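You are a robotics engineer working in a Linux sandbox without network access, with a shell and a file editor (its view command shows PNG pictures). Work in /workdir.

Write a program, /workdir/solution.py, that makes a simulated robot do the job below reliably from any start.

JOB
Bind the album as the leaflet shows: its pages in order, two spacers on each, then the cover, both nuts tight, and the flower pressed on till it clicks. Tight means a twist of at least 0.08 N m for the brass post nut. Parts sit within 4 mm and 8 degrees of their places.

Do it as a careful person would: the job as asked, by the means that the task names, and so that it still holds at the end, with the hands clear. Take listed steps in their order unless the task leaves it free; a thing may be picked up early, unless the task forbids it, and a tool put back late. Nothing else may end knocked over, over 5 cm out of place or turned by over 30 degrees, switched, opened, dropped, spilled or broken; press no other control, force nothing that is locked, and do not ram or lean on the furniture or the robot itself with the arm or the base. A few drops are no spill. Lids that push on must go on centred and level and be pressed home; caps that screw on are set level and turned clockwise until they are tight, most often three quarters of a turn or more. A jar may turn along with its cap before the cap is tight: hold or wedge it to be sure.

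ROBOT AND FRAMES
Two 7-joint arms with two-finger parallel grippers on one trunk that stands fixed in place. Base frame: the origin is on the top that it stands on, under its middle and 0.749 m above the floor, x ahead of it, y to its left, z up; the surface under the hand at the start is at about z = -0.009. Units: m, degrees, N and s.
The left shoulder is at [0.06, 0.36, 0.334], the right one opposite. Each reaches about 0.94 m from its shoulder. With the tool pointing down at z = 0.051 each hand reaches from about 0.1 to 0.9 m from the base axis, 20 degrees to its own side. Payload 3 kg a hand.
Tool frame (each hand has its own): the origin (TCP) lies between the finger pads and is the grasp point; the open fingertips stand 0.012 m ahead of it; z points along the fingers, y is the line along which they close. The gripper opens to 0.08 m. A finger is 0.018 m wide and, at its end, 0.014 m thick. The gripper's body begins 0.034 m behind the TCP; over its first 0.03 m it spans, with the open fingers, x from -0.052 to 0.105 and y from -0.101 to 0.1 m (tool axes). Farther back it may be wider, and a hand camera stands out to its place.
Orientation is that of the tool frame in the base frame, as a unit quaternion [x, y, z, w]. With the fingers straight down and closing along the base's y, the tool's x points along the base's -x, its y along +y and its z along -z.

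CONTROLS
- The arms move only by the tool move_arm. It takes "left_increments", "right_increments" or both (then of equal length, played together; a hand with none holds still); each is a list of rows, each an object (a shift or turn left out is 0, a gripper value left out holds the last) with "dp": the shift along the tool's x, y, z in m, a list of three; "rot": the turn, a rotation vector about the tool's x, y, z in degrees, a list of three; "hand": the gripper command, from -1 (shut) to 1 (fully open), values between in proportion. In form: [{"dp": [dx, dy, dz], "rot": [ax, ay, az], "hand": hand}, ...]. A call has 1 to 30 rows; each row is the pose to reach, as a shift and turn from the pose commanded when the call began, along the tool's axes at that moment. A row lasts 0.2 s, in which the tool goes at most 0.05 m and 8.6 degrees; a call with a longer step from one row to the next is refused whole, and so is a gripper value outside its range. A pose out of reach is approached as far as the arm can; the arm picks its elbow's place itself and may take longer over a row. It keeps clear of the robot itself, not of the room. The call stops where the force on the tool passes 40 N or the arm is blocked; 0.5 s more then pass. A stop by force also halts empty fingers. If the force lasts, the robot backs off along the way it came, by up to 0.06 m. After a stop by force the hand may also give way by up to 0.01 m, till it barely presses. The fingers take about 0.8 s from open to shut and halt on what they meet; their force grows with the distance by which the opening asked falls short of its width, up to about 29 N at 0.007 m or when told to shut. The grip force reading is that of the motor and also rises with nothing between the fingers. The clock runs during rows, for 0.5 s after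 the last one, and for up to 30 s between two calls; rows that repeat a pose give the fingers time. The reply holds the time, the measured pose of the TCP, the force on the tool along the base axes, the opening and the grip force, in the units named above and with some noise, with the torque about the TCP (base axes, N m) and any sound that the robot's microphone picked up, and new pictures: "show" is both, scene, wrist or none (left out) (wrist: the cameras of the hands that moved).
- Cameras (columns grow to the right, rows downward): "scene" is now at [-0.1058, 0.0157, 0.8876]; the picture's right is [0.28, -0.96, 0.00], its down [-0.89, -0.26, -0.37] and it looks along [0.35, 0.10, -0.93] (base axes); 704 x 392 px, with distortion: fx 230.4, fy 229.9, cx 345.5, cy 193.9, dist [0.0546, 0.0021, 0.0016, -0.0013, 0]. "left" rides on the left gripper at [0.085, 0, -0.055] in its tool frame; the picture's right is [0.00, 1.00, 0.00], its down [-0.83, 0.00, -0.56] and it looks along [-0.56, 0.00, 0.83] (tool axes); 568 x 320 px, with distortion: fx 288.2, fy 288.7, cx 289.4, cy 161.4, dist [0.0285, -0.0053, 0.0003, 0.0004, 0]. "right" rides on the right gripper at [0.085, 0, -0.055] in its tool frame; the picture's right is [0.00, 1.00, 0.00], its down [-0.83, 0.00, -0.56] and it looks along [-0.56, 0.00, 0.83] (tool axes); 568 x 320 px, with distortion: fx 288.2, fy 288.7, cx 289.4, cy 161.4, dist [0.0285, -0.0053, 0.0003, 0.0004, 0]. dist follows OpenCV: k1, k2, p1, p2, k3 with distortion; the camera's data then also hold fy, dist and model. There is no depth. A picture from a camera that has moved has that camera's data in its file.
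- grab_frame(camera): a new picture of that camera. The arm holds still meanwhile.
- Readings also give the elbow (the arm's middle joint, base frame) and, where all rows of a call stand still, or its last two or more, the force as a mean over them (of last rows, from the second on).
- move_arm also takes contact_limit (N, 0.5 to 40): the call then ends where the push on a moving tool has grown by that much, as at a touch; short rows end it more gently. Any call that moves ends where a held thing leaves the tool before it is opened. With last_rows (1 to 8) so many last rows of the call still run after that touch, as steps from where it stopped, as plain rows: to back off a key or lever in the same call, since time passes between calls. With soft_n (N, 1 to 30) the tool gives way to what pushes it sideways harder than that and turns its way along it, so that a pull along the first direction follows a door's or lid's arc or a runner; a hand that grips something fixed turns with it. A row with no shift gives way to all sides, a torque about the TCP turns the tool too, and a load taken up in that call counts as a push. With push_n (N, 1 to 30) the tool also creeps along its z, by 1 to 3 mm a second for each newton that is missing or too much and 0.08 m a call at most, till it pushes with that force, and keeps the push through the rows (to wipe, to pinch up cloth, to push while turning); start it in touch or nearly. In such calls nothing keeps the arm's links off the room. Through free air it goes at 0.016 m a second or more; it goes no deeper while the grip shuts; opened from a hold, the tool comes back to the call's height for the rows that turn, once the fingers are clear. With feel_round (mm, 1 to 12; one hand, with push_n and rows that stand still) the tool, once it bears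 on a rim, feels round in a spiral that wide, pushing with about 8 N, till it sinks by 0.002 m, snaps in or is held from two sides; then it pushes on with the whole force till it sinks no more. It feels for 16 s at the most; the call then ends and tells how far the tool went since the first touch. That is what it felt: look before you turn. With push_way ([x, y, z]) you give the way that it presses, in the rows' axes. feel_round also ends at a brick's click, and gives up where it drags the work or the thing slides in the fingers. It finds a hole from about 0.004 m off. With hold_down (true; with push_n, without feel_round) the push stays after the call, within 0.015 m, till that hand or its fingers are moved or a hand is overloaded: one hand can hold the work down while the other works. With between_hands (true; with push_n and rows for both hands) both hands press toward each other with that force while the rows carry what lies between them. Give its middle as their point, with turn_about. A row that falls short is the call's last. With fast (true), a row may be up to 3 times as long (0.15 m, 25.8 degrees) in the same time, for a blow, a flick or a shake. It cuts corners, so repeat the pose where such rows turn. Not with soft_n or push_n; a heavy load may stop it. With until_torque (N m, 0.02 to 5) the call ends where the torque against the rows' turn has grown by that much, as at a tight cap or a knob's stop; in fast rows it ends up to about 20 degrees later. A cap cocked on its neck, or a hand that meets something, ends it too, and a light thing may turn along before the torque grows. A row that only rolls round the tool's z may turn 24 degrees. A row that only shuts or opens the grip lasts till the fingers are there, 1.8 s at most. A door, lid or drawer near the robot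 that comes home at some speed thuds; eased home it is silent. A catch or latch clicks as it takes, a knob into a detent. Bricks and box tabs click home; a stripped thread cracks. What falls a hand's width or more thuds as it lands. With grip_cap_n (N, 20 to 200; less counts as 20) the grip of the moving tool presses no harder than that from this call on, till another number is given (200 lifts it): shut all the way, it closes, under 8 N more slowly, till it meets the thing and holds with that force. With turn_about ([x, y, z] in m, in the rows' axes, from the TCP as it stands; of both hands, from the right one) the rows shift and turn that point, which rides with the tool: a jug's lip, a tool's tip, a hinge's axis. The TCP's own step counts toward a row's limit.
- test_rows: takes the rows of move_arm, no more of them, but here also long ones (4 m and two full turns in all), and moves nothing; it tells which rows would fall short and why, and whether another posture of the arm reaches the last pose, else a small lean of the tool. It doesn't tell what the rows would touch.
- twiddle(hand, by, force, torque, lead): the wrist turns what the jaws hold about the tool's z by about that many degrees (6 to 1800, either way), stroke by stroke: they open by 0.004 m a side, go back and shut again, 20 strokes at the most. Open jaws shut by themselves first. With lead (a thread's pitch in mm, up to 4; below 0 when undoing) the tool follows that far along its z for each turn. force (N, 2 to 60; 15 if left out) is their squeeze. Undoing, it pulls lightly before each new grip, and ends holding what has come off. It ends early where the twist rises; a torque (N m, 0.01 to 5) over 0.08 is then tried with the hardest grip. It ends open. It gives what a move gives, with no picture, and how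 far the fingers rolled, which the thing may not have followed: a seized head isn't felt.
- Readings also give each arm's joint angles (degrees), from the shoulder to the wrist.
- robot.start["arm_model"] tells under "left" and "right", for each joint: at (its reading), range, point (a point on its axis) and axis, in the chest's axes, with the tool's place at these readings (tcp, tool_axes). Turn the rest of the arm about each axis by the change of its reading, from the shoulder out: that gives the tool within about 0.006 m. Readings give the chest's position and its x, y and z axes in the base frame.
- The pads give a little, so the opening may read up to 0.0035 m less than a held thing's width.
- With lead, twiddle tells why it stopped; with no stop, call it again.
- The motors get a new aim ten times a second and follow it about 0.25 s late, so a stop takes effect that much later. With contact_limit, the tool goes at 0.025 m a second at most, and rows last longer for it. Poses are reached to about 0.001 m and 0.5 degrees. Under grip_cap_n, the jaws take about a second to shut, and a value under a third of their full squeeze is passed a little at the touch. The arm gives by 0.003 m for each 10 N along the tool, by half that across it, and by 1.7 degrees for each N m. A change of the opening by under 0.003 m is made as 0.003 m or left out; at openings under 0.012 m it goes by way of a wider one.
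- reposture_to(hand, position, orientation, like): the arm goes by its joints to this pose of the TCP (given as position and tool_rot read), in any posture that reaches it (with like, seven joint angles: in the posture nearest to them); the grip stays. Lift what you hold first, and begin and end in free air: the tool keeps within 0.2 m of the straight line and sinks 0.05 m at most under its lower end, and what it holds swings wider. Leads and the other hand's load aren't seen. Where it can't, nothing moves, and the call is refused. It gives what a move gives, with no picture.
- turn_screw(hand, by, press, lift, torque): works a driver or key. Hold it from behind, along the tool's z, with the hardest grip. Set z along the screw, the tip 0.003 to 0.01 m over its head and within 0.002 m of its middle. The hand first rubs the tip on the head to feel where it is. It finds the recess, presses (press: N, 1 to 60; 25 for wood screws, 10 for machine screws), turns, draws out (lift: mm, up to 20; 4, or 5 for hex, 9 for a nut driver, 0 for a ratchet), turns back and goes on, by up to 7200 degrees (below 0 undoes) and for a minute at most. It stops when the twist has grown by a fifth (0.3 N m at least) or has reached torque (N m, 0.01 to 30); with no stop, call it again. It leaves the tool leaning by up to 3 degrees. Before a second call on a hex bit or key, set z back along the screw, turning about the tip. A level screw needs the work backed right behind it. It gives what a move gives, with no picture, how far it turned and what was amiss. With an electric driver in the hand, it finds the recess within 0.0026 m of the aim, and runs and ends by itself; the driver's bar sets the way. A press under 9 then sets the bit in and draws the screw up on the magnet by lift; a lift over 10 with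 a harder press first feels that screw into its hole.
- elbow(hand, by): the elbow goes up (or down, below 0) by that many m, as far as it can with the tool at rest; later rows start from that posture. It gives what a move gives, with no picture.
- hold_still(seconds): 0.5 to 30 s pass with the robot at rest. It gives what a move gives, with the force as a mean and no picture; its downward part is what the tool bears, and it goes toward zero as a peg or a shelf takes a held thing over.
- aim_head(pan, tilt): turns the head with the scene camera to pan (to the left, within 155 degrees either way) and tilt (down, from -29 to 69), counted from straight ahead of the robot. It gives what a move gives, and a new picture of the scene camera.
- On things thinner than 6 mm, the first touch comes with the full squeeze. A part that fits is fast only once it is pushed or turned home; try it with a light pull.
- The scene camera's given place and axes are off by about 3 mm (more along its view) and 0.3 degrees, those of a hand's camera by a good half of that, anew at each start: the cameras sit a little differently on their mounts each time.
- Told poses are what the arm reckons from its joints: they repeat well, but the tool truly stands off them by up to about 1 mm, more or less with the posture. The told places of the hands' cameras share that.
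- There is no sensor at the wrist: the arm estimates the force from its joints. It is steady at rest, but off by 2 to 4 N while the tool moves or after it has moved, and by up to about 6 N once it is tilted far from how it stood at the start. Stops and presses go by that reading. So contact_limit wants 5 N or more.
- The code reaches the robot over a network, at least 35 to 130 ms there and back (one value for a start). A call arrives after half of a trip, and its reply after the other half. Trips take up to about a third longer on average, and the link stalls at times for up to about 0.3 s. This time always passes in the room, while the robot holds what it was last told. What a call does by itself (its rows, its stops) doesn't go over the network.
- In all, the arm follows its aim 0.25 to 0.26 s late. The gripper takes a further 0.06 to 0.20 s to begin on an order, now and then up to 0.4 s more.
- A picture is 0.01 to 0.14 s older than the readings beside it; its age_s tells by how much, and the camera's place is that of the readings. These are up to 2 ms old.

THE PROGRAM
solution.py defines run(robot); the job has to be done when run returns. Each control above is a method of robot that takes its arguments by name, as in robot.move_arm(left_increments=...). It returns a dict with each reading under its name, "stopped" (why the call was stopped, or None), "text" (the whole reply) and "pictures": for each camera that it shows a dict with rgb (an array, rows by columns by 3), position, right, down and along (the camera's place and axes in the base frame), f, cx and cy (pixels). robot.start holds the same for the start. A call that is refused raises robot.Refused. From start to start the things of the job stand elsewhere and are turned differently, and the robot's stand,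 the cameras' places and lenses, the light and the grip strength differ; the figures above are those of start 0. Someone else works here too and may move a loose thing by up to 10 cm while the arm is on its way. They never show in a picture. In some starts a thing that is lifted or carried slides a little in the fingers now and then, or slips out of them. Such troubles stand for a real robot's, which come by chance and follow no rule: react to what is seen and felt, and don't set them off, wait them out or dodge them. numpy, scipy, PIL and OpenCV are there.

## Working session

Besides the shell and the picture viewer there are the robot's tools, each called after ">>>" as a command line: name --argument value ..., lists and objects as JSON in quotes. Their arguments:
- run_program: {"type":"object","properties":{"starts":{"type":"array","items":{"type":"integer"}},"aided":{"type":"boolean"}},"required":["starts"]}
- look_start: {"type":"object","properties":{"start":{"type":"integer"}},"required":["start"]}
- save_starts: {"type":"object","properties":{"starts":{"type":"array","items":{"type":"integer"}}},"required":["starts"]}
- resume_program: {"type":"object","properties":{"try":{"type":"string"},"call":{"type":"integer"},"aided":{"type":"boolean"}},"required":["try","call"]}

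Start 0 reads:
time: 0.0
left_position: [0.4311, 0.4806, 0.3401]
left_tool_rot: [0.0, 1.0, 0.0, 0.0]
left_force: [0.0, 0.0, 0.0]
left_wrist_torque: [0.0, 0.0, 0.0]
left_finger_gap: 0.08
left_grasp_force: 0.0
left_joint angles: [-18.7, -28.2, 0.7, 145.7, 0.3, 62.5, -18.3]
left_elbow: [-0.0118, 0.335, 0.652]
right_position: [0.5661, 0.0791, 0.3017]
right_tool_rot: [0.0, 1.0, -0.001, 0.0]
right_force: [0.0, 0.0, 0.0]
right_wrist_torque: [0.0, 0.0, 0.0]
right_finger_gap: 0.08
right_grasp_force: 0.1
right_joint angles: [38.5, 22.9, 3.0, 91.6, -1.3, 65.6, 41.7]
right_elbow: [0.213, -0.2332, 0.5931]
chest position: [0.0, -0.0001, 0.3341]
chest axes: [[1.0, -0.0002, 0.0], [0.0002, 1.0, 0.0], [0.0, 0.0, 1.0]]
head pan, tilt: [16.1, 68.4]
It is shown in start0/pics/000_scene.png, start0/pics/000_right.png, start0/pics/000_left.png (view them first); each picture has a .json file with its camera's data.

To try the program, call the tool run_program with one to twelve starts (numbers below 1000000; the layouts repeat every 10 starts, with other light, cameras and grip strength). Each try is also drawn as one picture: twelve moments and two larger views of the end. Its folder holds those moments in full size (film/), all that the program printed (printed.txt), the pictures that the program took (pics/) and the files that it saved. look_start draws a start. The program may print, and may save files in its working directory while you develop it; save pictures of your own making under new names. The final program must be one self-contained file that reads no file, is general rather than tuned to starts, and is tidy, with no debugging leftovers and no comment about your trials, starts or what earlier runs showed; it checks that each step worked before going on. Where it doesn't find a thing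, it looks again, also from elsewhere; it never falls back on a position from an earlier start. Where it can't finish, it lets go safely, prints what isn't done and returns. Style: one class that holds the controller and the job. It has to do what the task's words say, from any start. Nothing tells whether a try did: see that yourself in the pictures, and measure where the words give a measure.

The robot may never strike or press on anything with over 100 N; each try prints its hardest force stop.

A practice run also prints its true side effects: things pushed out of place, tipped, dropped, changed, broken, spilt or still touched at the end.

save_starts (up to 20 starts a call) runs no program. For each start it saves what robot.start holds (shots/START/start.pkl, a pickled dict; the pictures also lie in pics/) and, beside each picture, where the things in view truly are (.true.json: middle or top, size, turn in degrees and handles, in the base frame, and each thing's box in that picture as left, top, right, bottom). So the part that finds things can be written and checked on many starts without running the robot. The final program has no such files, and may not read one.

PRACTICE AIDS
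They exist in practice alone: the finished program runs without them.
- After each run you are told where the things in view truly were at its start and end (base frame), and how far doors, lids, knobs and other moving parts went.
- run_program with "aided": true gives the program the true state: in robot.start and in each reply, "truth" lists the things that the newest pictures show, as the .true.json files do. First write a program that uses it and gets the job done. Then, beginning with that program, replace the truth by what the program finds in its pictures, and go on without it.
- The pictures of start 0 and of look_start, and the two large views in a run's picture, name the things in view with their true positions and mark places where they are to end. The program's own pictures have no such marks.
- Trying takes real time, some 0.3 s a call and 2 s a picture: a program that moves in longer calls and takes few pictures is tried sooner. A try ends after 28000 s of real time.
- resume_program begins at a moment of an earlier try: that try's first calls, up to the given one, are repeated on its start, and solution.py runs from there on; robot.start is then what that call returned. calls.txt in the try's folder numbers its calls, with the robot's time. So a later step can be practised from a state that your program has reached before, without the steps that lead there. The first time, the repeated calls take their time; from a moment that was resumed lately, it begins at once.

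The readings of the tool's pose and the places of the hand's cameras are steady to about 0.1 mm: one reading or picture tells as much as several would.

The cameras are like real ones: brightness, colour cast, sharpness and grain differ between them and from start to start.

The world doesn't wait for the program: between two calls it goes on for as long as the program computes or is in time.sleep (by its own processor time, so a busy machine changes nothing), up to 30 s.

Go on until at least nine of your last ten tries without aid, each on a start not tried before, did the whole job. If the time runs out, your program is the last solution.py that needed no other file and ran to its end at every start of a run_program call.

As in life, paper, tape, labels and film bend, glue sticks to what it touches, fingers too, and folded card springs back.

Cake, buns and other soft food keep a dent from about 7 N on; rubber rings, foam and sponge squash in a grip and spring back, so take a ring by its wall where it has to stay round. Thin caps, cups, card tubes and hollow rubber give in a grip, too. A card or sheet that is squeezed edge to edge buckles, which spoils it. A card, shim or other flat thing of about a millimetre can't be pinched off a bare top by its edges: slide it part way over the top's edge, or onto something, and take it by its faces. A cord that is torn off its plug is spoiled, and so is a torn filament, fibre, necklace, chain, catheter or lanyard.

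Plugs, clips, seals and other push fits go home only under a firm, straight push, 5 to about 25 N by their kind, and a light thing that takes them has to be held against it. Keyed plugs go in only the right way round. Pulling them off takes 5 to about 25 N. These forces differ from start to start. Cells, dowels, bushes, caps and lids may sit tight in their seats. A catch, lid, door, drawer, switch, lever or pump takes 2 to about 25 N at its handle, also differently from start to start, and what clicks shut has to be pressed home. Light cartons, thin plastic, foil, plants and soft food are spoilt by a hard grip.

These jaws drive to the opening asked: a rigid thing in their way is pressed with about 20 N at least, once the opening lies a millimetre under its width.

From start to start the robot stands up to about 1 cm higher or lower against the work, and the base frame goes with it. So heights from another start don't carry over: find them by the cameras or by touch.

```bash
cd /workdir; ls -laR . | head -50; cat start0/pics/*.json; nproc; free -g
```

```text
.:
total 16
drwxr-xr-x  4 agent agent 4096 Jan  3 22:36 .
drwxr-xr-x 22 root  root  4096 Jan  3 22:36 ..
drwxr-xr-x  2 agent agent 4096 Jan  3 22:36 pics
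drwxr-xr-x  3 agent agent 4096 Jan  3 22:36 start0

./pics:
total 8
drwxr-xr-x 2 agent agent 4096 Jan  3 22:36 .
drwxr-xr-x 4 agent agent 4096 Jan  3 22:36 ..

./start0:
total 12
drwxr-xr-x 3 agent agent 4096 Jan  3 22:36 .
drwxr-xr-x 4 agent agent 4096 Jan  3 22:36 ..
drwxr-xr-x 2 agent agent 4096 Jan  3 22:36 pics

./start0/pics:
total 832
drwxr-xr-x 2 agent agent   4096 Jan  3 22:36 .
drwxr-xr-x 3 agent agent   4096 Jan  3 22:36 ..
-rw-r--r-- 1 agent agent    273 Jan  1  1970 000_left.json
-rw-r--r-- 1 agent agent 217735 Jan  1  1970 000_left.png
-rw-r--r-- 1 agent agent    275 Jan  1  1970 000_right.json
-rw-r--r-- 1 agent agent 234444 Jan  1  1970 000_right.png
-rw-r--r-- 1 agent agent    276 Jan  1  1970 000_scene.json
-rw-r--r-- 1 agent agent 371613 Jan  1  1970 000_scene.png
{"position": [0.346, 0.4806, 0.3954], "right": [0.0001, 1.0, -0.0007], "down": [0.8265, 0.0003, 0.5631], "along": [0.5631, -0.0006, -0.8265], "f": 288.2, "cx": 289.4, "cy": 161.4, "fy": 288.7, "dist": [0.0285, -0.0053, 0.0003, 0.0004, 0], "model": "radial", "age_s": 0.131}{"position": [0.4811, 0.0792, 0.3571], "right": [-0.0005, 1.0, -0.0023], "down": [0.8268, 0.0016, 0.5625], "along": [0.5625, -0.0016, -0.8268], "f": 288.2, "cx": 289.4, "cy": 161.4, "fy": 288.7, "dist": [0.0285, -0.0053, 0.0003, 0.0004, 0], "model": "radial", "age_s": 0.128}{"position": [-0.1058, 0.0157, 0.8876], "right": [0.2767, -0.9609, 0.0], "down": [-0.8933, -0.2573, -0.3686], "along": [0.3542, 0.102, -0.9296], "f": 230.4, "cx": 345.5, "cy": 193.9, "fy": 229.9, "dist": [0.0546, 0.0021, 0.0016, -0.0013, 0], "model": "radial", "age_s": 0.124}2
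               total        used        free      shared  buff/cache   available
Mem:               3           0           3           0           0           3
Swap:              0           0           0
```

View /workdir/start0/pics/000_scene.png

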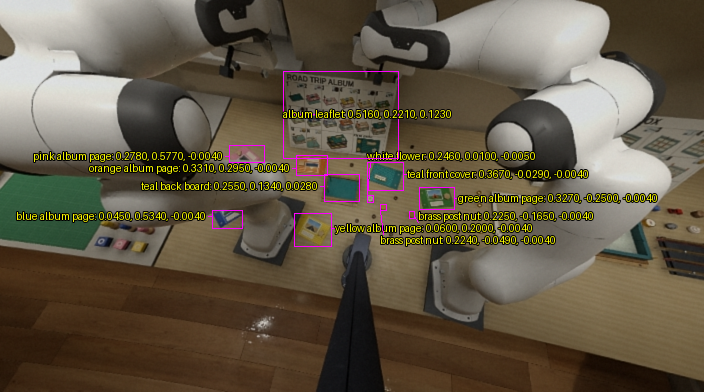

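View /workdir/start0/pics/000_right.png

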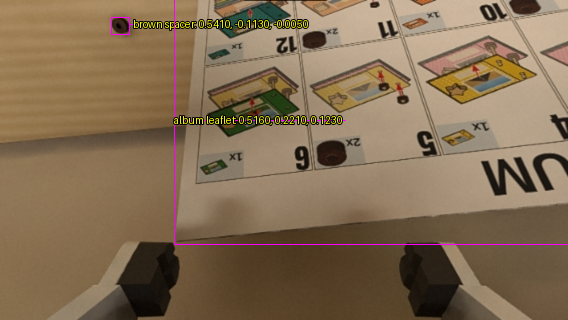

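View /workdir/start0/pics/000_left.png

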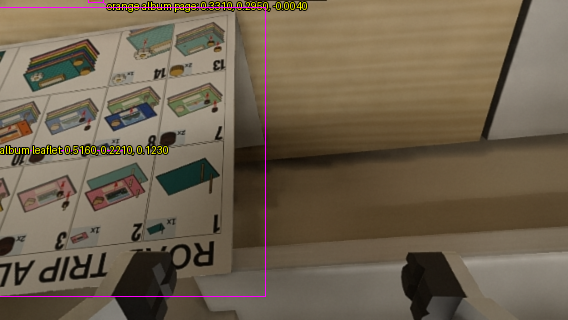

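>>> save_starts --starts '[0,1,2,3,4,5,6,7,8,9,10,11,12,13,14,15,16,17,18,19]'

```text
shots/0: start.pkl, pics/000_scene.true.json, pics/000_right.true.json, pics/000_left.true.json
shots/1: start.pkl, pics/000_scene.true.json, pics/000_right.true.json, pics/000_left.true.json
shots/2: start.pkl, pics/000_scene.true.json, pics/000_right.true.json, pics/000_left.true.json
shots/3: start.pkl, pics/000_scene.true.json, pics/000_right.true.json, pics/000_left.true.json
shots/4: start.pkl, pics/000_scene.true.json, pics/000_right.true.json, pics/000_left.true.json
shots/5: start.pkl, pics/000_scene.true.json, pics/000_right.true.json, pics/000_left.true.json
shots/6: start.pkl, pics/000_scene.true.json, pics/000_right.true.json, pics/000_left.true.json
shots/7: start.pkl, pics/000_scene.true.json, pics/000_right.true.json, pics/000_left.true.json
shots/8: start.pkl, pics/000_scene.true.json, pics/000_right.true.json, pics/000_left.true.json
shots/9: start.pkl, pics/000_scene.true.json, pics/000_right.true.json, pics/000_left.true.json
shots/10: start.pkl, pics/000_scene.true.json, pics/000_right.true.json, pics/000_left.true.json
shots/11: start.pkl, pics/000_scene.true.json, pics/000_right.true.json, pics/000_left.true.json
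shots/12: start.pkl, pics/000_scene.true.json, pics/000_right.true.json, pics/000_left.true.json
shots/13: start.pkl, pics/000_scene.true.json, pics/000_right.true.json, pics/000_left.true.json
shots/14: start.pkl, pics/000_scene.true.json, pics/000_right.true.json, pics/000_left.true.json
shots/15: start.pkl, pics/000_scene.true.json, pics/000_right.true.json, pics/000_left.true.json
shots/16: start.pkl, pics/000_scene.true.json, pics/000_right.true.json, pics/000_left.true.json
shots/17: start.pkl, pics/000_scene.true.json, pics/000_right.true.json, pics/000_left.true.json
shots/18: start.pkl, pics/000_scene.true.json, pics/000_right.true.json, pics/000_left.true.json
shots/19: start.pkl, pics/000_scene.true.json, pics/000_right.true.json, pics/000_left.true.json
```

```bash
cd /workdir; ls shots/0 shots/0/pics; cat shots/0/pics/*.true.json; python3 -c "
import pickle
d=pickle.load(open('shots/0/start.pkl','rb'))
for k,v in d.items():
    if k=='pictures':
        for c,p in v.items(): print(c,{a:(b if a!='rgb' else b.shape) for a,b in p.items()})
    else: print(k,repr(v))
"; python3 -c "import cv2, scipy, numpy, sys; print(cv2.__version__, scipy.__version__, numpy.__version__, sys.version)"; pip list 2>/dev/null
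```

```text
shots/0:
pics
start.pkl

shots/0/pics:
000_left.json
000_left.png
000_left.true.json
000_right.json
000_right.png
000_right.true.json
000_scene.json
000_scene.png
000_scene.true.json
{"time_s": 0.0, "things": [{"name": "pink album page", "centre": [0.278, 0.577, -0.004], "size": [0.126, 0.086, 0.01], "yaw": 65.0, "tilt": 0, "foot_top_z": [-0.009, 0.001]}, {"name": "yellow album page", "centre": [0.06, 0.2, -0.004], "size": [0.126, 0.086, 0.01], "yaw": -101.0, "tilt": 0, "foot_top_z": [-0.009, 0.001]}, {"name": "green album page", "centre": [0.327, -0.25, -0.004], "size": [0.126, 0.086, 0.01], "yaw": -69.0, "tilt": 0, "foot_top_z": [-0.009, 0.001]}, {"name": "blue album page", "centre": [0.045, 0.534, -0.004], "size": [0.126, 0.086, 0.01], "yaw": -39.0, "tilt": 0, "foot_top_z": [-0.009, 0.001]}, {"name": "brown spacer", "centre": [0.541, -0.113, -0.005], "size": [0.016, 0.015, 0.008], "yaw": 91.0, "tilt": 0, "foot_top_z": [-0.009, -0.001]}, {"name": "orange album page", "centre": [0.331, 0.295, -0.004], "size": [0.126, 0.086, 0.01], "yaw": 100.0, "tilt": 0, "foot_top_z": [-0.009, 0.001], "box": [88, -2, 103, 2]}, {"name": "teal front cover", "centre": [0.367, -0.029, -0.004], "size": [0.13, 0.09, 0.011], "yaw": 85.0, "tilt": 0, "foot_top_z": [-0.009, 0.002]}, {"name": "brass post nut", "centre": [0.225, -0.165, -0.004], "size": [0.022, 0.022, 0.011], "yaw": 142.0, "tilt": 0, "foot_top_z": [-0.009, 0.002]}, {"name": "brass post nut", "centre": [0.224, -0.049, -0.004], "size": [0.022, 0.022, 0.011], "yaw": -3.0, "tilt": 0, "foot_top_z": [-0.009, 0.002]}, {"name": "white flower", "centre": [0.246, 0.01, -0.005], "size": [0.025, 0.025, 0.009], "yaw": 154.0, "tilt": 0, "foot_top_z": [-0.009, 0.0]}, {"name": "album leaflet", "centre": [0.516, 0.221, 0.123], "size":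 [0.42, 0.193, 0.265], "yaw": -82.0, "tilt": 0, "foot_top_z": [-0.009, 0.256], "box": [-2, 7, 265, 296]}, {"name": "teal back board", "centre": [0.255, 0.134, 0.028], "size": [0.13, 0.09, 0.063], "yaw": -84.0, "tilt": 0, "foot_top_z": [-0.003, 0.059]}]}{"time_s": 0.0, "things": [{"name": "pink album page", "centre": [0.278, 0.577, -0.004], "size": [0.126, 0.086, 0.01], "yaw": 65.0, "tilt": 0, "foot_top_z": [-0.009, 0.001]}, {"name": "yellow album page", "centre": [0.06, 0.2, -0.004], "size": [0.126, 0.086, 0.01], "yaw": -101.0, "tilt": 0, "foot_top_z": [-0.009, 0.001]}, {"name": "green album page", "centre": [0.327, -0.25, -0.004], "size": [0.126, 0.086, 0.01], "yaw": -69.0, "tilt": 0, "foot_top_z": [-0.009, 0.001]}, {"name": "blue album page", "centre": [0.045, 0.534, -0.004], "size": [0.126, 0.086, 0.01], "yaw": -39.0, "tilt": 0, "foot_top_z": [-0.009, 0.001]}, {"name": "brown spacer", "centre": [0.541, -0.113, -0.005], "size": [0.016, 0.015, 0.008], "yaw": 91.0, "tilt": 0, "foot_top_z": [-0.009, -0.001], "box": [111, 17, 129, 34]}, {"name": "orange album page", "centre": [0.331, 0.295, -0.004], "size": [0.126, 0.086, 0.01], "yaw": 100.0, "tilt": 0, "foot_top_z": [-0.009, 0.001]}, {"name": "teal front cover", "centre": [0.367, -0.029, -0.004], "size": [0.13, 0.09, 0.011], "yaw": 85.0, "tilt": 0, "foot_top_z": [-0.009, 0.002]}, {"name": "brass post nut", "centre": [0.225, -0.165, -0.004], "size": [0.022, 0.022, 0.011], "yaw": 142.0, "tilt": 0, "foot_top_z": [-0.009, 0.002]}, {"name": "brass post nut", "centre": [0.224, -0.049, -0.004], "size": [0.022, 0.022, 0.011], "yaw": -3.0, "tilt": 0, "foot_top_z": [-0.009, 0.002]}, {"name": "white flower", "centre": [0.246, 0.01, -0.005], "size": [0.025, 0.025, 0.009], "yaw": 154.0, "tilt": 0, "foot_top_z": [-0.009, 0.0]}, {"name":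 "album leaflet", "centre": [0.516, 0.221, 0.123], "size": [0.42, 0.193, 0.265], "yaw": -82.0, "tilt": 0, "foot_top_z": [-0.009, 0.256], "box": [174, -3, 582, 244]}, {"name": "teal back board", "centre": [0.255, 0.134, 0.028], "size": [0.13, 0.09, 0.063], "yaw": -84.0, "tilt": 0, "foot_top_z": [-0.003, 0.059]}]}{"time_s": 0.0, "things": [{"name": "pink album page", "centre": [0.278, 0.577, -0.004], "size": [0.126, 0.086, 0.01], "yaw": 65.0, "tilt": 0, "foot_top_z": [-0.009, 0.001], "box": [229, 145, 264, 162]}, {"name": "yellow album page", "centre": [0.06, 0.2, -0.004], "size": [0.126, 0.086, 0.01], "yaw": -101.0, "tilt": 0, "foot_top_z": [-0.009, 0.001], "box": [294, 213, 331, 246]}, {"name": "green album page", "centre": [0.327, -0.25, -0.004], "size": [0.126, 0.086, 0.01], "yaw": -69.0, "tilt": 0, "foot_top_z": [-0.009, 0.001], "box": [419, 187, 454, 209]}, {"name": "blue album page", "centre": [0.045, 0.534, -0.004], "size": [0.126, 0.086, 0.01], "yaw": -39.0, "tilt": 0, "foot_top_z": [-0.009, 0.001], "box": [212, 210, 242, 228]}, {"name": "brown spacer", "centre": [0.541, -0.113, -0.005], "size": [0.016, 0.015, 0.008], "yaw": 91.0, "tilt": 0, "foot_top_z": [-0.009, -0.001]}, {"name": "orange album page", "centre": [0.331, 0.295, -0.004], "size": [0.126, 0.086, 0.01], "yaw": 100.0, "tilt": 0, "foot_top_z": [-0.009, 0.001], "box": [296, 155, 327, 175]}, {"name": "teal front cover", "centre": [0.367, -0.029, -0.004], "size": [0.13, 0.09, 0.011], "yaw": 85.0, "tilt": 0, "foot_top_z": [-0.009, 0.002], "box": [367, 162, 403, 190]}, {"name": "brass post nut", "centre": [0.225, -0.165, -0.004], "size": [0.022, 0.022, 0.011], "yaw": 142.0, "tilt": 0, "foot_top_z": [-0.009, 0.002], "box": [409, 211, 414, 218]}, {"name": "brass post nut", "centre": [0.224, -0.049, -0.004], "size":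 [0.022, 0.022, 0.011], "yaw": -3.0, "tilt": 0, "foot_top_z": [-0.009, 0.002], "box": [380, 204, 386, 210]}, {"name": "white flower", "centre": [0.246, 0.01, -0.005], "size": [0.025, 0.025, 0.009], "yaw": 154.0, "tilt": 0, "foot_top_z": [-0.009, 0.0], "box": [367, 195, 373, 202]}, {"name": "album leaflet", "centre": [0.516, 0.221, 0.123], "size": [0.42, 0.193, 0.265], "yaw": -82.0, "tilt": 0, "foot_top_z": [-0.009, 0.256], "box": [283, 71, 398, 158]}, {"name": "teal back board", "centre": [0.255, 0.134, 0.028], "size": [0.13, 0.09, 0.063], "yaw": -84.0, "tilt": 0, "foot_top_z": [-0.003, 0.059], "box": [324, 174, 359, 201]}]}stopped None
text 'time: 0.0\nleft_position: [0.4311, 0.4806, 0.3401]\nleft_tool_rot: [0.0, 1.0, 0.0, 0.0]\nleft_force: [0.0, 0.0, 0.0]\nleft_wrist_torque: [0.0, 0.0, 0.0]\nleft_finger_gap: 0.08\nleft_grasp_force: 0.0\nleft_joint angles: [-18.7, -28.2, 0.7, 145.7, 0.3, 62.5, -18.3]\nleft_elbow: [-0.0118, 0.335, 0.652]\nright_position: [0.5661, 0.0791, 0.3017]\nright_tool_rot: [0.0, 1.0, -0.001, 0.0]\nright_force: [0.0, 0.0, 0.0]\nright_wrist_torque: [0.0, 0.0, 0.0]\nright_finger_gap: 0.08\nright_grasp_force: 0.1\nright_joint angles: [38.5, 22.9, 3.0, 91.6, -1.3, 65.6, 41.7]\nright_elbow: [0.213, -0.2332, 0.5931]\nchest position: [0.0, -0.0001, 0.3341]\nchest axes: [[1.0, -0.0002, 0.0], [0.0002, 1.0, 0.0], [0.0, 0.0, 1.0]]\nhead pan, tilt: [16.1, 68.4]'
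time 0.0
left_position [0.4311, 0.4806, 0.3401]
left_tool_rot [0.0, 1.0, 0.0, 0.0]
left_force [0.0, 0.0, 0.0]
left_wrist_torque [0.0, 0.0, 0.0]
left_finger_gap 0.08
left_grasp_force 0.0
left_joint angles [-18.7, -28.2, 0.7, 145.7, 0.3, 62.5, -18.3]
left_elbow [-0.0118, 0.335, 0.652]
right_position [0.5661, 0.0791, 0.3017]
right_tool_rot [0.0, 1.0, -0.001, 0.0]
right_force [0.0, 0.0, 0.0]
right_wrist_torque [0.0, 0.0, 0.0]
right_finger_gap 0.08
right_grasp_force 0.1
right_joint angles [38.5, 22.9, 3.0, 91.6, -1.3, 65.6, 41.7]
right_elbow [0.213, -0.2332, 0.5931]
chest position [0.0, -0.0001, 0.3341]
chest axes [[1.0, -0.0002, 0.0], [0.0002, 1.0, 0.0], [0.0, 0.0, 1.0]]
head pan, tilt [16.1, 68.4]
scene {'position': array([-0.1058,  0.0157,  0.8876]), 'right': array([ 0.2767, -0.9609,  0.    ]), 'down': array([-0.8933, -0.2573, -0.3686]), 'along': array([ 0.3542,  0.102 , -0.9296]), 'f': 230.4, 'cx': 345.5, 'cy': 193.9, 'fy': 229.9, 'dist': array([ 0.0546,  0.0021,  0.0016, -0.0013,  0.    ]), 'model': 'radial', 'age_s': 0.124, 'rgb': (392, 704, 3)}
right {'position': array([0.4811, 0.0792, 0.3571]), 'right': array([-5.0e-04,  1.0e+00, -2.3e-03]), 'down': array([0.8268, 0.0016, 0.5625]), 'along': array([ 0.5625, -0.0016, -0.8268]), 'f': 288.2, 'cx': 289.4, 'cy': 161.4, 'fy': 288.7, 'dist': array([ 0.0285, -0.0053,  0.0003,  0.0004,  0.    ]), 'model': 'radial', 'age_s': 0.128, 'rgb': (320, 568, 3)}
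left {'position': array([0.346 , 0.4806, 0.3954]), 'right': array([ 1.e-04,  1.e+00, -7.e-04]), 'down': array([8.265e-01, 3.000e-04, 5.631e-01]), 'along': array([ 5.631e-01, -6.000e-04, -8.265e-01]), 'f': 288.2, 'cx': 289.4, 'cy': 161.4, 'fy': 288.7, 'dist': array([ 0.0285, -0.0053,  0.0003,  0.0004,  0.    ]), 'model': 'radial', 'age_s': 0.131, 'rgb': (320, 568, 3)}
arm_model {'left': {'at': [-18.7, -28.16, 0.66, 145.71, 0.35, 62.46, -18.3], 'range': [[-164.0, 164.0], [-99.0, 99.0], [-164.0, 164.0], [6.0, 174.0], [-164.0, 164.0], [-33.0, 179.0], [-209.0, 119.0]], 'point': [[0.06, 0.36, 0.0], [0.06, 0.36, 0.0], [-0.0813, 0.3122, 0.2786], [-0.0121, 0.3346, 0.3176], [0.3476, 0.4529, 0.2131], [0.3476, 0.4529, 0.2131], [0.4311, 0.4805, 0.1061]], 'axis': [[0.0, 0.0, -1.0], [-0.3207, 0.9472, 0.0], [0.4471, 0.1514, -0.8816], [-0.3111, 0.9504, 0.0054], [-0.8419, -0.2782, 0.4625], [-0.3138, 0.9495, 0.0], [0.0001, 0.0, 1.0]], 'slides': [False, False, False, False, False, False, False], 'tcp': [0.4311, 0.4805, 0.0061], 'tool_axes': [[-1.0, 0.0002, 0.0001], [0.0002, 1.0, 0.0], [-0.0001, 0.0, -1.0]]}, 'right': {'at': [38.46, 22.92, 2.97, 91.62, -1.32, 65.58, 41.72], 'range': [[-164.0, 164.0], [-99.0, 99.0], [-164.0, 164.0], [6.0, 174.0], [-164.0, 164.0], [-33.0, 179.0], [-209.0, 119.0]], 'point': [[0.06, -0.36, 0.0], [0.06, -0.36, 0.0], [0.1564, -0.2834, 0.2911], [0.2131, -0.2329, 0.259], [0.5007, 0.0211, 0.1747], [0.5007, 0.0211, 0.1747], [0.5662, 0.0795, 0.0676]], 'axis': [[0.0, 0.0, 1.0], [-0.622, 0.783, 0.0], [0.305, 0.2423, 0.921], [-0.6585, 0.7523, 0.0202], [0.6791, 0.6056, -0.4149], [-0.6658, 0.7461, -0.0007], [-0.0006, -0.0016, -1.0]], 'slides': [False, False, False, False, False, False, False], 'tcp': [0.5662, 0.0793, -0.0324], 'tool_axes': [[-1.0, -0.0005, 0.0006], [-0.0005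, 1.0, -0.0016], [-0.0006, -0.0016, -1.0]]}}
4.12.0 1.16.1 2.3.5 3.13.15 (main, Aug  5 2026, 12:25:43) [GCC 15.3.0]
```

```bash
cd /workdir; mkdir -p v; python3 -c "
import cv2, numpy as np
for k in range(0,10,2):
    ims=[cv2.resize(cv2.imread(f'shots/{i}/pics/000_scene.png'),None,fx=2,fy=2,interpolation=cv2.INTER_CUBIC) for i in (k,k+1)]
    cv2.imwrite(f'v/s{k}.png',np.vstack(ims))
"
```

```text
(no output)
```

View /workdir/v/s0.png

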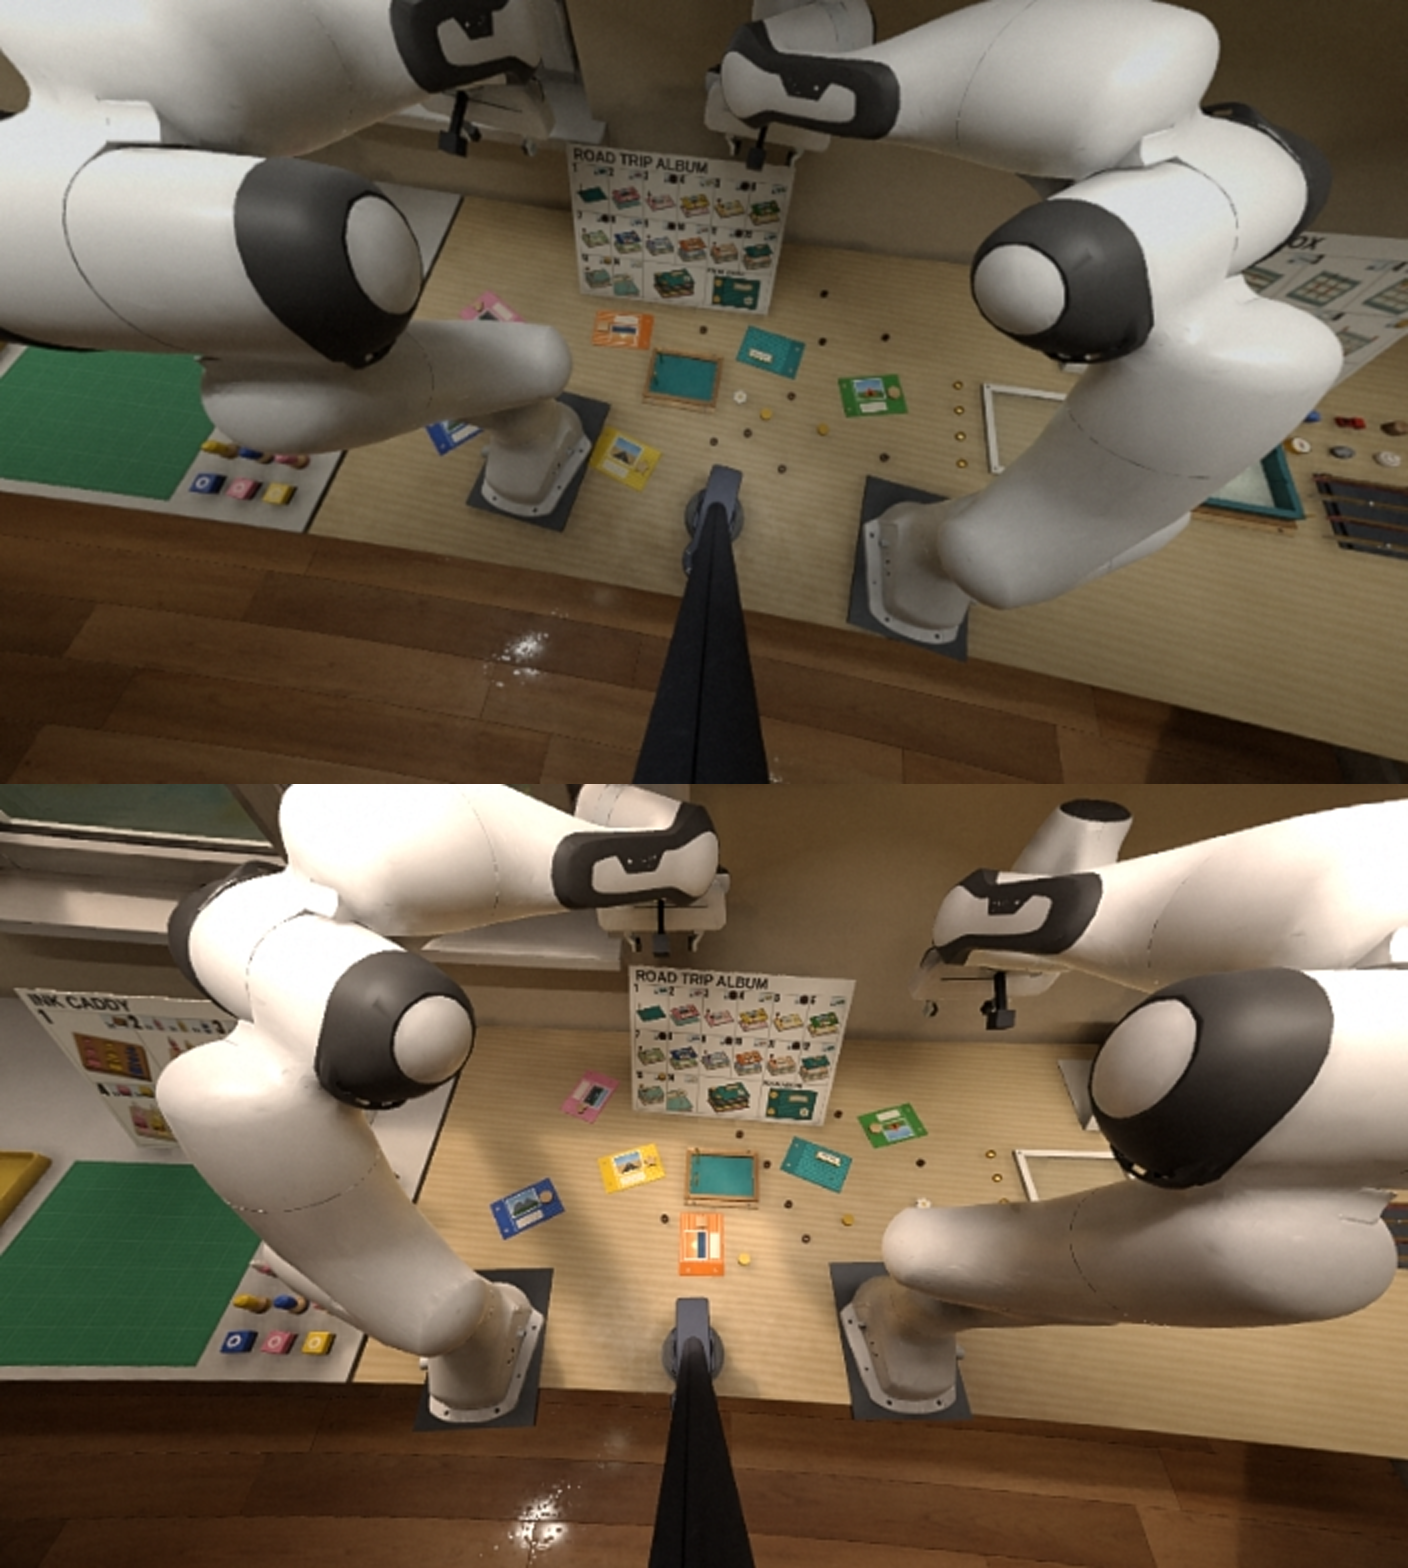

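```bash
cd /workdir; python3 -c "
import cv2, numpy as np
ims=[cv2.imread(f'shots/{i}/pics/000_scene.png') for i in range(2,10)]
cv2.imwrite('v/a.png',np.vstack([np.hstack(ims[i:i+2]) for i in range(0,8,2)]))
"
python3 -c "
import json,pickle
for i in range(11):
    d=json.load(open(f'shots/{i}/pics/000_scene.true.json'))
    s=pickle.load(open(f'shots/{i}/start.pkl','rb'))
    print('---',i, s['left_position'], s['right_position'], s['head pan, tilt'], s['pictures']['scene']['position'])
    print('; '.join(f\"{t['name'].replace(' album page','').replace('brown ','').replace('brass post ','').replace('teal ','')} {t['centre'][0]},{t['centre'][1]} y{t['yaw']:.0f}\" for t in d['things']), d['things'][0]['foot_top_z'])
"
```

```text
--- 0 [0.4311, 0.4806, 0.3401] [0.5661, 0.0791, 0.3017] [16.1, 68.4] [-0.1058  0.0157  0.8876]
pink 0.278,0.577 y65; yellow 0.06,0.2 y-101; green 0.327,-0.25 y-69; blue 0.045,0.534 y-39; spacer 0.541,-0.113 y91; orange 0.331,0.295 y100; front cover 0.367,-0.029 y85; nut 0.225,-0.165 y142; nut 0.224,-0.049 y-3; white flower 0.246,0.01 y154; album leaflet 0.516,0.221 y-82; back board 0.255,0.134 y-84 [-0.009, 0.001]
--- 1 [0.6205, 0.0368, 0.3396] [0.5064, -0.4538, 0.2928] [-0.6, 63.2] [-9.710e-02 -6.000e-04  8.929e-01]
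pink 0.557,0.224 y154; yellow 0.369,0.123 y-73; green 0.463,-0.444 y105; spacer 0.493,-0.331 y-4; blue 0.282,0.328 y-62; orange 0.2,-0.021 y-2; front cover 0.371,-0.266 y-116; nut 0.242,-0.31 y106; nut 0.165,-0.1 y-136; white flower 0.272,-0.464 y-106; album leaflet 0.582,-0.094 y-97; back board 0.343,-0.066 y-94 [-0.002, 0.008]
--- 2 [0.4756, 0.4745, 0.3129] [0.5434, -0.0937, 0.3347] [14.5, 65.0] [-0.1013  0.0151  0.891 ]
pink 0.419,0.423 y-133; spacer 0.43,0.162 y-176; yellow 0.252,0.336 y9; green 0.351,-0.273 y141; blue 0.256,0.47 y90; orange 0.11,0.179 y-126; front cover 0.372,-0.012 y-83; nut 0.338,-0.129 y97; nut 0.222,-0.208 y45; white flower 0.225,-0.267 y-166; album leaflet 0.565,0.097 y-87 [-0.004, 0.006]
--- 3 [0.3429, 0.4952, 0.2926] [0.4772, 0.0875, 0.2322] [24.7, 64.8] [-0.1047  0.0255  0.8911]
pink 0.495,0.648 y13; spacer 0.381,0.362 y-61; yellow 0.239,0.438 y19; green 0.401,-0.19 y13; blue 0.303,0.666 y18; orange 0.445,0.448 y-93; spacer 0.438,0.163 y-104; front cover 0.354,0.063 y61; nut 0.209,-0.126 y34; nut 0.257,-0.171 y96; white flower 0.149,-0.251 y-100; album leaflet 0.595,0.229 y-94; back board 0.341,0.248 y-96 [-0.009, 0.001]
--- 4 [0.366, 0.4492, 0.2514] [0.5208, 0.0543, 0.29] [20.7, 63.6] [-0.1016  0.022   0.8925]
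pink 0.521,0.648 y-137; spacer 0.376,0.374 y11; yellow 0.201,0.418 y-133; green 0.537,-0.149 y161; spacer 0.325,0.335 y-78; spacer 0.165,0.176 y-76; orange 0.341,0.494 y-88; spacer 0.28,-0.059 y-169; front cover 0.392,0.031 y-81; nut 0.136,-0.179 y79; nut 0.184,0.302 y5; white flower 0.34,-0.249 y49; back board 0.351,0.243 y-90; album leaflet 0.612,0.297 y-87 [-0.001, 0.009]
--- 5 [0.576, 0.1544, 0.3187] [0.5035, -0.2428, 0.2535] [-5.0, 60.1] [-0.0937 -0.0058  0.8964]
pink 0.451,0.35 y75; spacer 0.461,-0.023 y10; yellow 0.284,0.134 y-85; green 0.434,-0.38 y105; blue 0.261,0.414 y33; orange 0.419,0.132 y-92; front cover 0.203,-0.01 y1; nut 0.373,-0.277 y84; white flower 0.391,-0.23 y-155; album leaflet 0.599,-0.077 y-91; back board 0.347,-0.047 y-91 [-0.006, 0.004]
--- 6 [0.4068, 0.535, 0.2933] [0.5183, 0.0032, 0.3324] [26.1, 62.4] [-0.1026  0.0282  0.8939]
pink 0.414,0.601 y-153; spacer 0.384,0.331 y-46; green 0.421,-0.052 y177; spacer 0.447,0.43 y45; front cover 0.429,0.228 y-87; nut 0.162,0.004 y67; nut 0.561,0.127 y37; white flower 0.392,0.094 y15; album leaflet 0.601,0.463 y-92; back board 0.366,0.434 y-92; brass corner cap 0.377,-0.125 y-92; brass corner cap 0.322,-0.123 y-92; brass corner cap 0.267,-0.122 y-92 [-0.007, 0.003]
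--- 7 [0.3768, 0.4258, 0.3078] [0.5973, -0.067, 0.2484] [12.9, 64.5] [-0.1002  0.0138  0.8916]
pink 0.447,0.544 y-55; spacer 0.427,0.205 y129; spacer 0.077,0.191 y-122; yellow 0.24,0.325 y-170; green 0.412,-0.256 y-158; spacer 0.44,0.123 y-132; spacer 0.109,-0.064 y-154; spacer 0.088,-0.187 y95; orange 0.185,0.151 y105; spacer 0.13,-0.021 y25; spacer 0.298,-0.234 y-7; front cover 0.371,-0.011 y-95; nut 0.274,-0.039 y-18; nut 0.255,-0.101 y-100; white flower 0.182,0.047 y36; album leaflet 0.591,0.193 y-84 [-0.002, 0.008]
--- 8 [0.5581, 0.0575, 0.2671] [0.528, -0.3681, 0.3387] [-18.1, 66.0] [-0.1034 -0.0184  0.89  ]
pink 0.482,0.176 y55; yellow 0.072,-0.156 y3; spacer 0.482,-0.16 y-119; green 0.383,-0.48 y155; blue 0.259,0.082 y1; orange 0.279,0.288 y153; spacer 0.49,-0.209 y86; front cover 0.36,-0.328 y-9; nut 0.273,-0.556 y-175; white flower 0.393,-0.624 y-59; album leaflet 0.615,-0.165 y-88; back board 0.342,-0.152 y-88 [0.0, 0.01]
--- 9 [0.5542, -0.0776, 0.3105] [0.3708, -0.5348, 0.2641] [-19.3, 63.9] [-0.1014 -0.0205  0.8921]
pink 0.487,0.185 y-21; spacer 0.252,0.048 y8; yellow 0.13,-0.061 y1; spacer 0.178,-0.228 y123; spacer 0.231,-0.298 y153; green 0.549,-0.513 y72; spacer 0.311,-0.29 y136; spacer 0.363,-0.519 y175; blue 0.199,0.121 y-169; orange 0.368,0.017 y73; spacer 0.231,-0.11 y-74; spacer 0.414,-0.155 y172; front cover 0.392,-0.357 y-88; nut 0.276,-0.351 y29; nut 0.505,-0.379 y-111; album leaflet 0.567,-0.116 y-89 [-0.005, 0.005]
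--- 10 [0.4443, 0.4802, 0.2466] [0.5509, 0.0948, 0.3386] [21.2, 67.9] [-0.1068  0.0207  0.888 ]
pink 0.278,0.577 y65; yellow 0.06,0.2 y-101; green 0.327,-0.25 y-69; blue 0.045,0.534 y-39; spacer 0.541,-0.113 y91; orange 0.331,0.295 y100; front cover 0.367,-0.029 y85; nut 0.225,-0.165 y142; nut 0.224,-0.049 y-3; white flower 0.246,0.01 y154; album leaflet 0.516,0.221 y-82; back board 0.255,0.134 y-84 [-0.005, 0.005]
```

View /workdir/v/a.png

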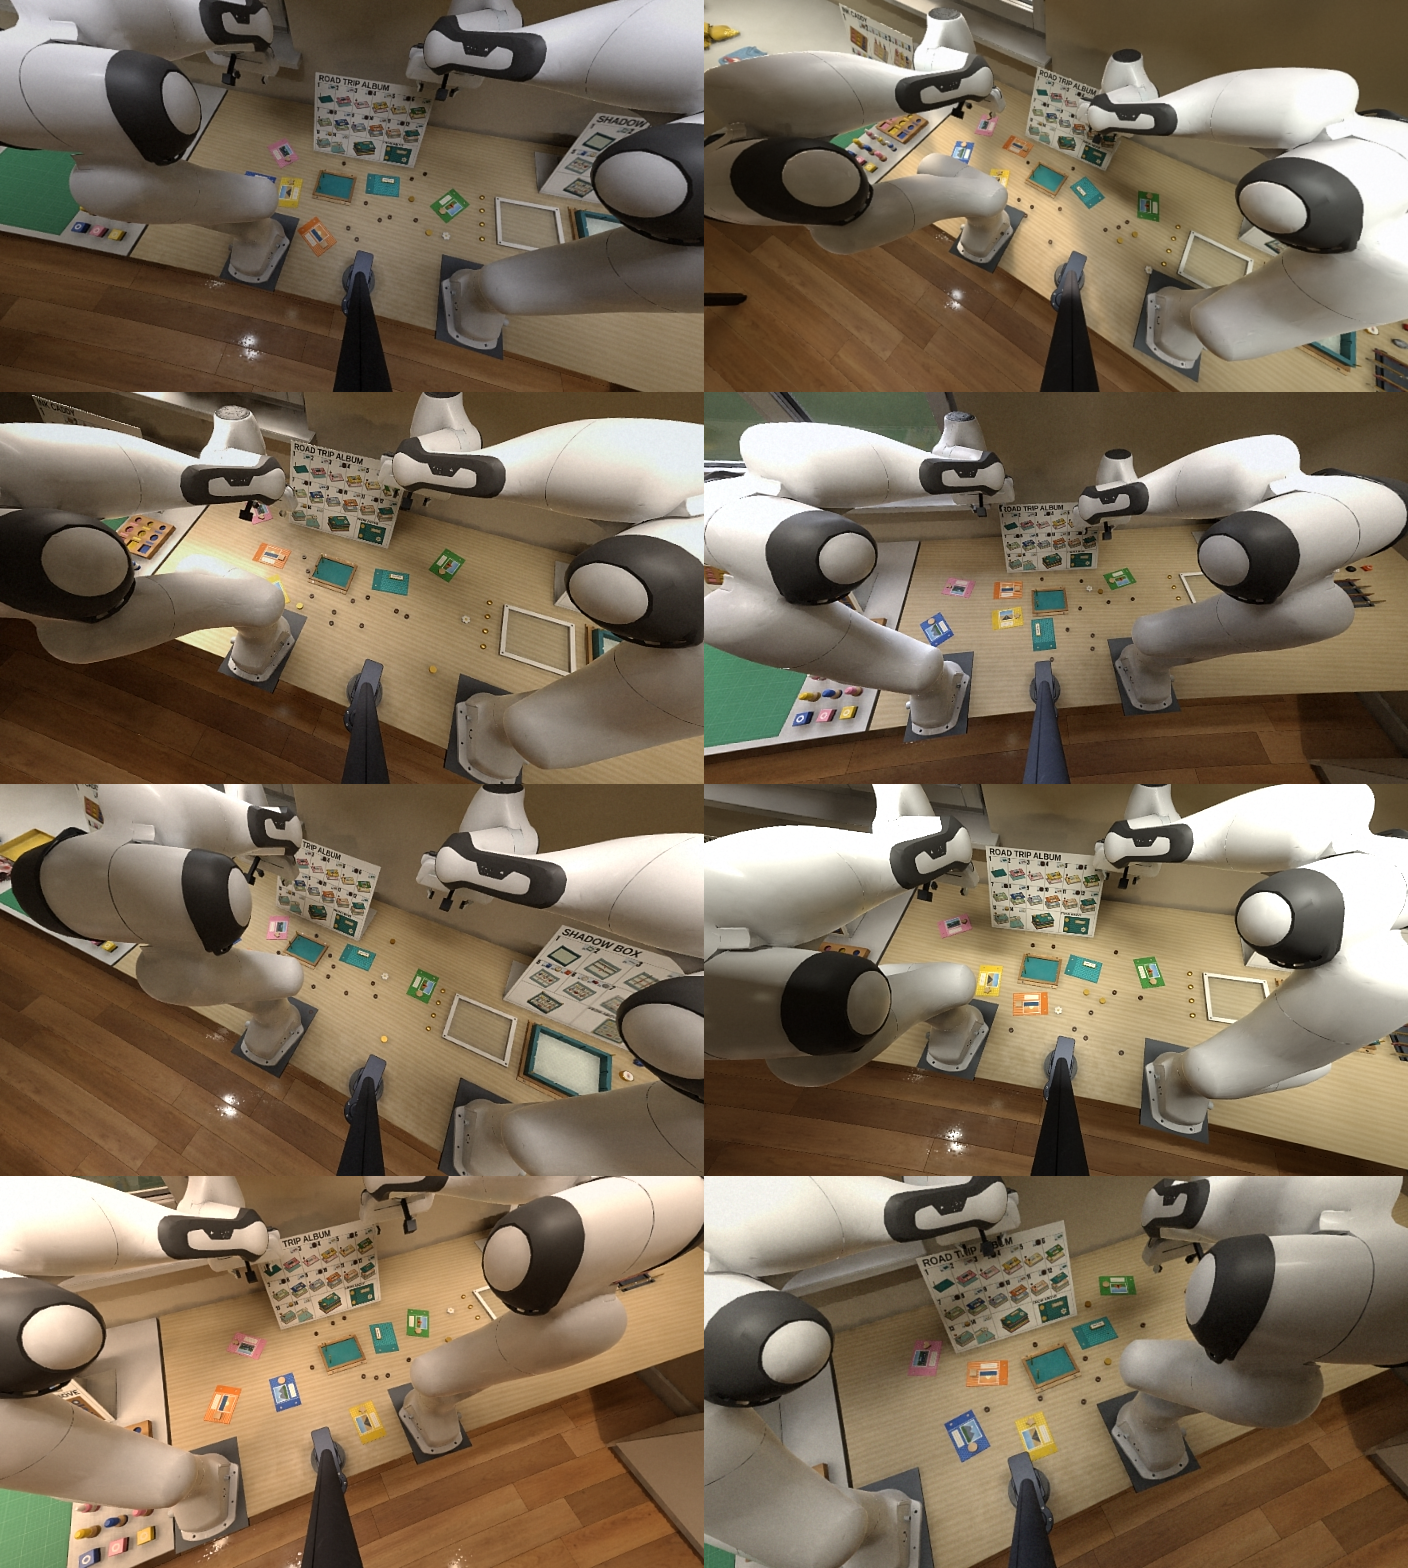

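```bash
cd /workdir; mkdir -p dev; cat > dev/base.py <<'EOF'
import numpy as np, cv2, pickle, json
from scipy.spatial.transform import Rotation as Rot

DOWN = Rot.from_quat([0, 1, 0, 0])
def down(yaw, pitch=0.0):
    return Rot.from_euler('z', yaw, degrees=True) * DOWN * Rot.from_euler('y', pitch, degrees=True)

class Base:
    def __init__(self, robot):
        self.robot = robot
        self.last = robot.start
        self.cmd = {h: (np.array(self.last[h + '_position']), Rot.from_quat(self.last[h + '_tool_rot'])) for h in ('left', 'right')}
        self.n = 0
    def pose(self, h):
        return np.array(self.last[h + '_position']), Rot.from_quat(self.last[h + '_tool_rot'])
    def go(self, h, p=None, R=None, hand=None, step=0.045, turn=8.0, hold=0, **kw):
        p0, R0 = self.cmd[h]
        p = p0 if p is None else np.array(p, float)
        R = R0 if R is None else R
        rv = (R0.inv() * R).as_rotvec(degrees=True)
        n = int(max(1, np.ceil(np.linalg.norm(p - p0) / step), np.ceil(np.linalg.norm(rv) / turn)))
        if n + hold > 30:
            self.go(h, (p + p0) / 2, R0 * Rot.from_rotvec(rv / 2, degrees=True), hand, step, turn, **kw)
            if self.last['stopped']: return self.last
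            return self.go(h, p, R, hand, step, turn, hold, **kw)
        d = R0.inv().apply(p - p0)
        rows = []
        for i in list(range(1, n + 1)) + [n] * hold:
            r = {'dp': (d * i / n).tolist(), 'rot': (rv * i / n).tolist()}
            if hand is not None: r['hand'] = hand
            rows.append(r)
        self.last = self.robot.move_arm(**{h + '_increments': rows}, **kw)
        self.cmd[h] = (p, R)
        q, Q = self.pose(h)
        print('go', h, np.round(p, 4), 'err', np.round((q - p) * 1000, 1), np.round((R.inv() * Q).as_rotvec(degrees=True), 2), 'F', self.last[h + '_force'], 'gap', self.last[h + '_finger_gap'], self.last[h + '_grasp_force'], 'q', self.last[h + '_joint angles'], 't', self.last['time'], self.last['stopped'])
        if self.last['stopped'] or np.linalg.norm(q - p) > 0.004:
            print(self.last['text'])
            self.cmd[h] = (q, Q)
        return self.last
    def snap(self, cam, name):
        r = self.robot.grab_frame(camera=cam)
        pic = r['pictures'][cam]
        pickle.dump({'pic': pic, 'truth': r.get('truth'), 'r': {k: v for k, v in r.items() if k not in ('pictures',)}, 'last': {k: v for k, v in self.last.items() if k not in ('pictures',)}}, open(f'{name}.pkl', 'wb'))
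        return r
EOF
cat dev/base.py > solution.py; cat >> solution.py <<'EOF'

def run(robot):
    b = Base(robot)
    print(robot.start.get('truth'))
    r = b.go('left', [0.45, 0.0, 0.33], down(0))
    print(r['text']); print(r.keys())
    # leaflet
    yaw = -7
    c = np.array([0.582, -0.094]); f = np.array([np.cos(np.radians(yaw)), np.sin(np.radians(yaw))]); l = np.array([-f[1], f[0]])
    k = 0
    for (back, z) in ((0.05, 0.29), (0.12, 0.17)):
        for s in (0.11, -0.11):
            b.go('left', [*(c - back * f + s * l), z], down(yaw))
            r = b.snap('left', f'leaf{k}'); k += 1
    print(r['text'])
    for s in (-0.14, -0.03, 0.13):
        b.go('left', [*(c - 0.115 * f + s * l), 0.075], down(yaw))
        b.snap('left', f'leaf{k}'); k += 1
    b.go('left', [0.40, -0.0, 0.15], down(yaw))
    b.go('left', [0.343, -0.066, 0.10], down(0)); b.snap('left', 'board0')
    b.go('left', [0.343, -0.066, 0.10], down(-90)); b.snap('left', 'board1')
    b.go('left', [0.343, -0.066, 0.10], down(0))
    b.go('left', [0.343, -0.066, 0.10], down(90)); b.snap('left', 'board2')
    b.go('left', [0.369, 0.123, 0.10], down(17))
    b.go('left', [0.369, 0.123, 0.04], down(17)); b.snap('left', 'page0')
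    b.go('left', [0.369, 0.123, 0.05], down(-73)); b.snap('left', 'page1')
    b.go('left', [0.369, 0.123, 0.2], down(0)); b.snap('left', 'page2')
    b.go('left', [0.369, 0.4, 0.3], down(0, 30)); b.snap('left', 'wide0')
    b.go('right', [0.37, -0.3, 0.2], down(0)); b.snap('right', 'wide1')
    b.go('right', [0.371, -0.266, 0.04], down(-26)); b.snap('right', 'cover0')
    b.go('right', [0.371, -0.266, 0.04], down(64)); b.snap('right', 'cover1')
    b.go('right', [0.28, -0.31, 0.06], down(90))
    b.go('right', [0.242, -0.31, 0.03], down(90)); b.snap('right', 'nut0')
    b.go('right', [0.272, -0.464, 0.03], down(90)); r = b.snap('right', 'flower0')
    print(r['truth'])
    r = b.snap('scene', 'scene0')
    print(r['truth'])
EOF
```

```text
(no output)
```

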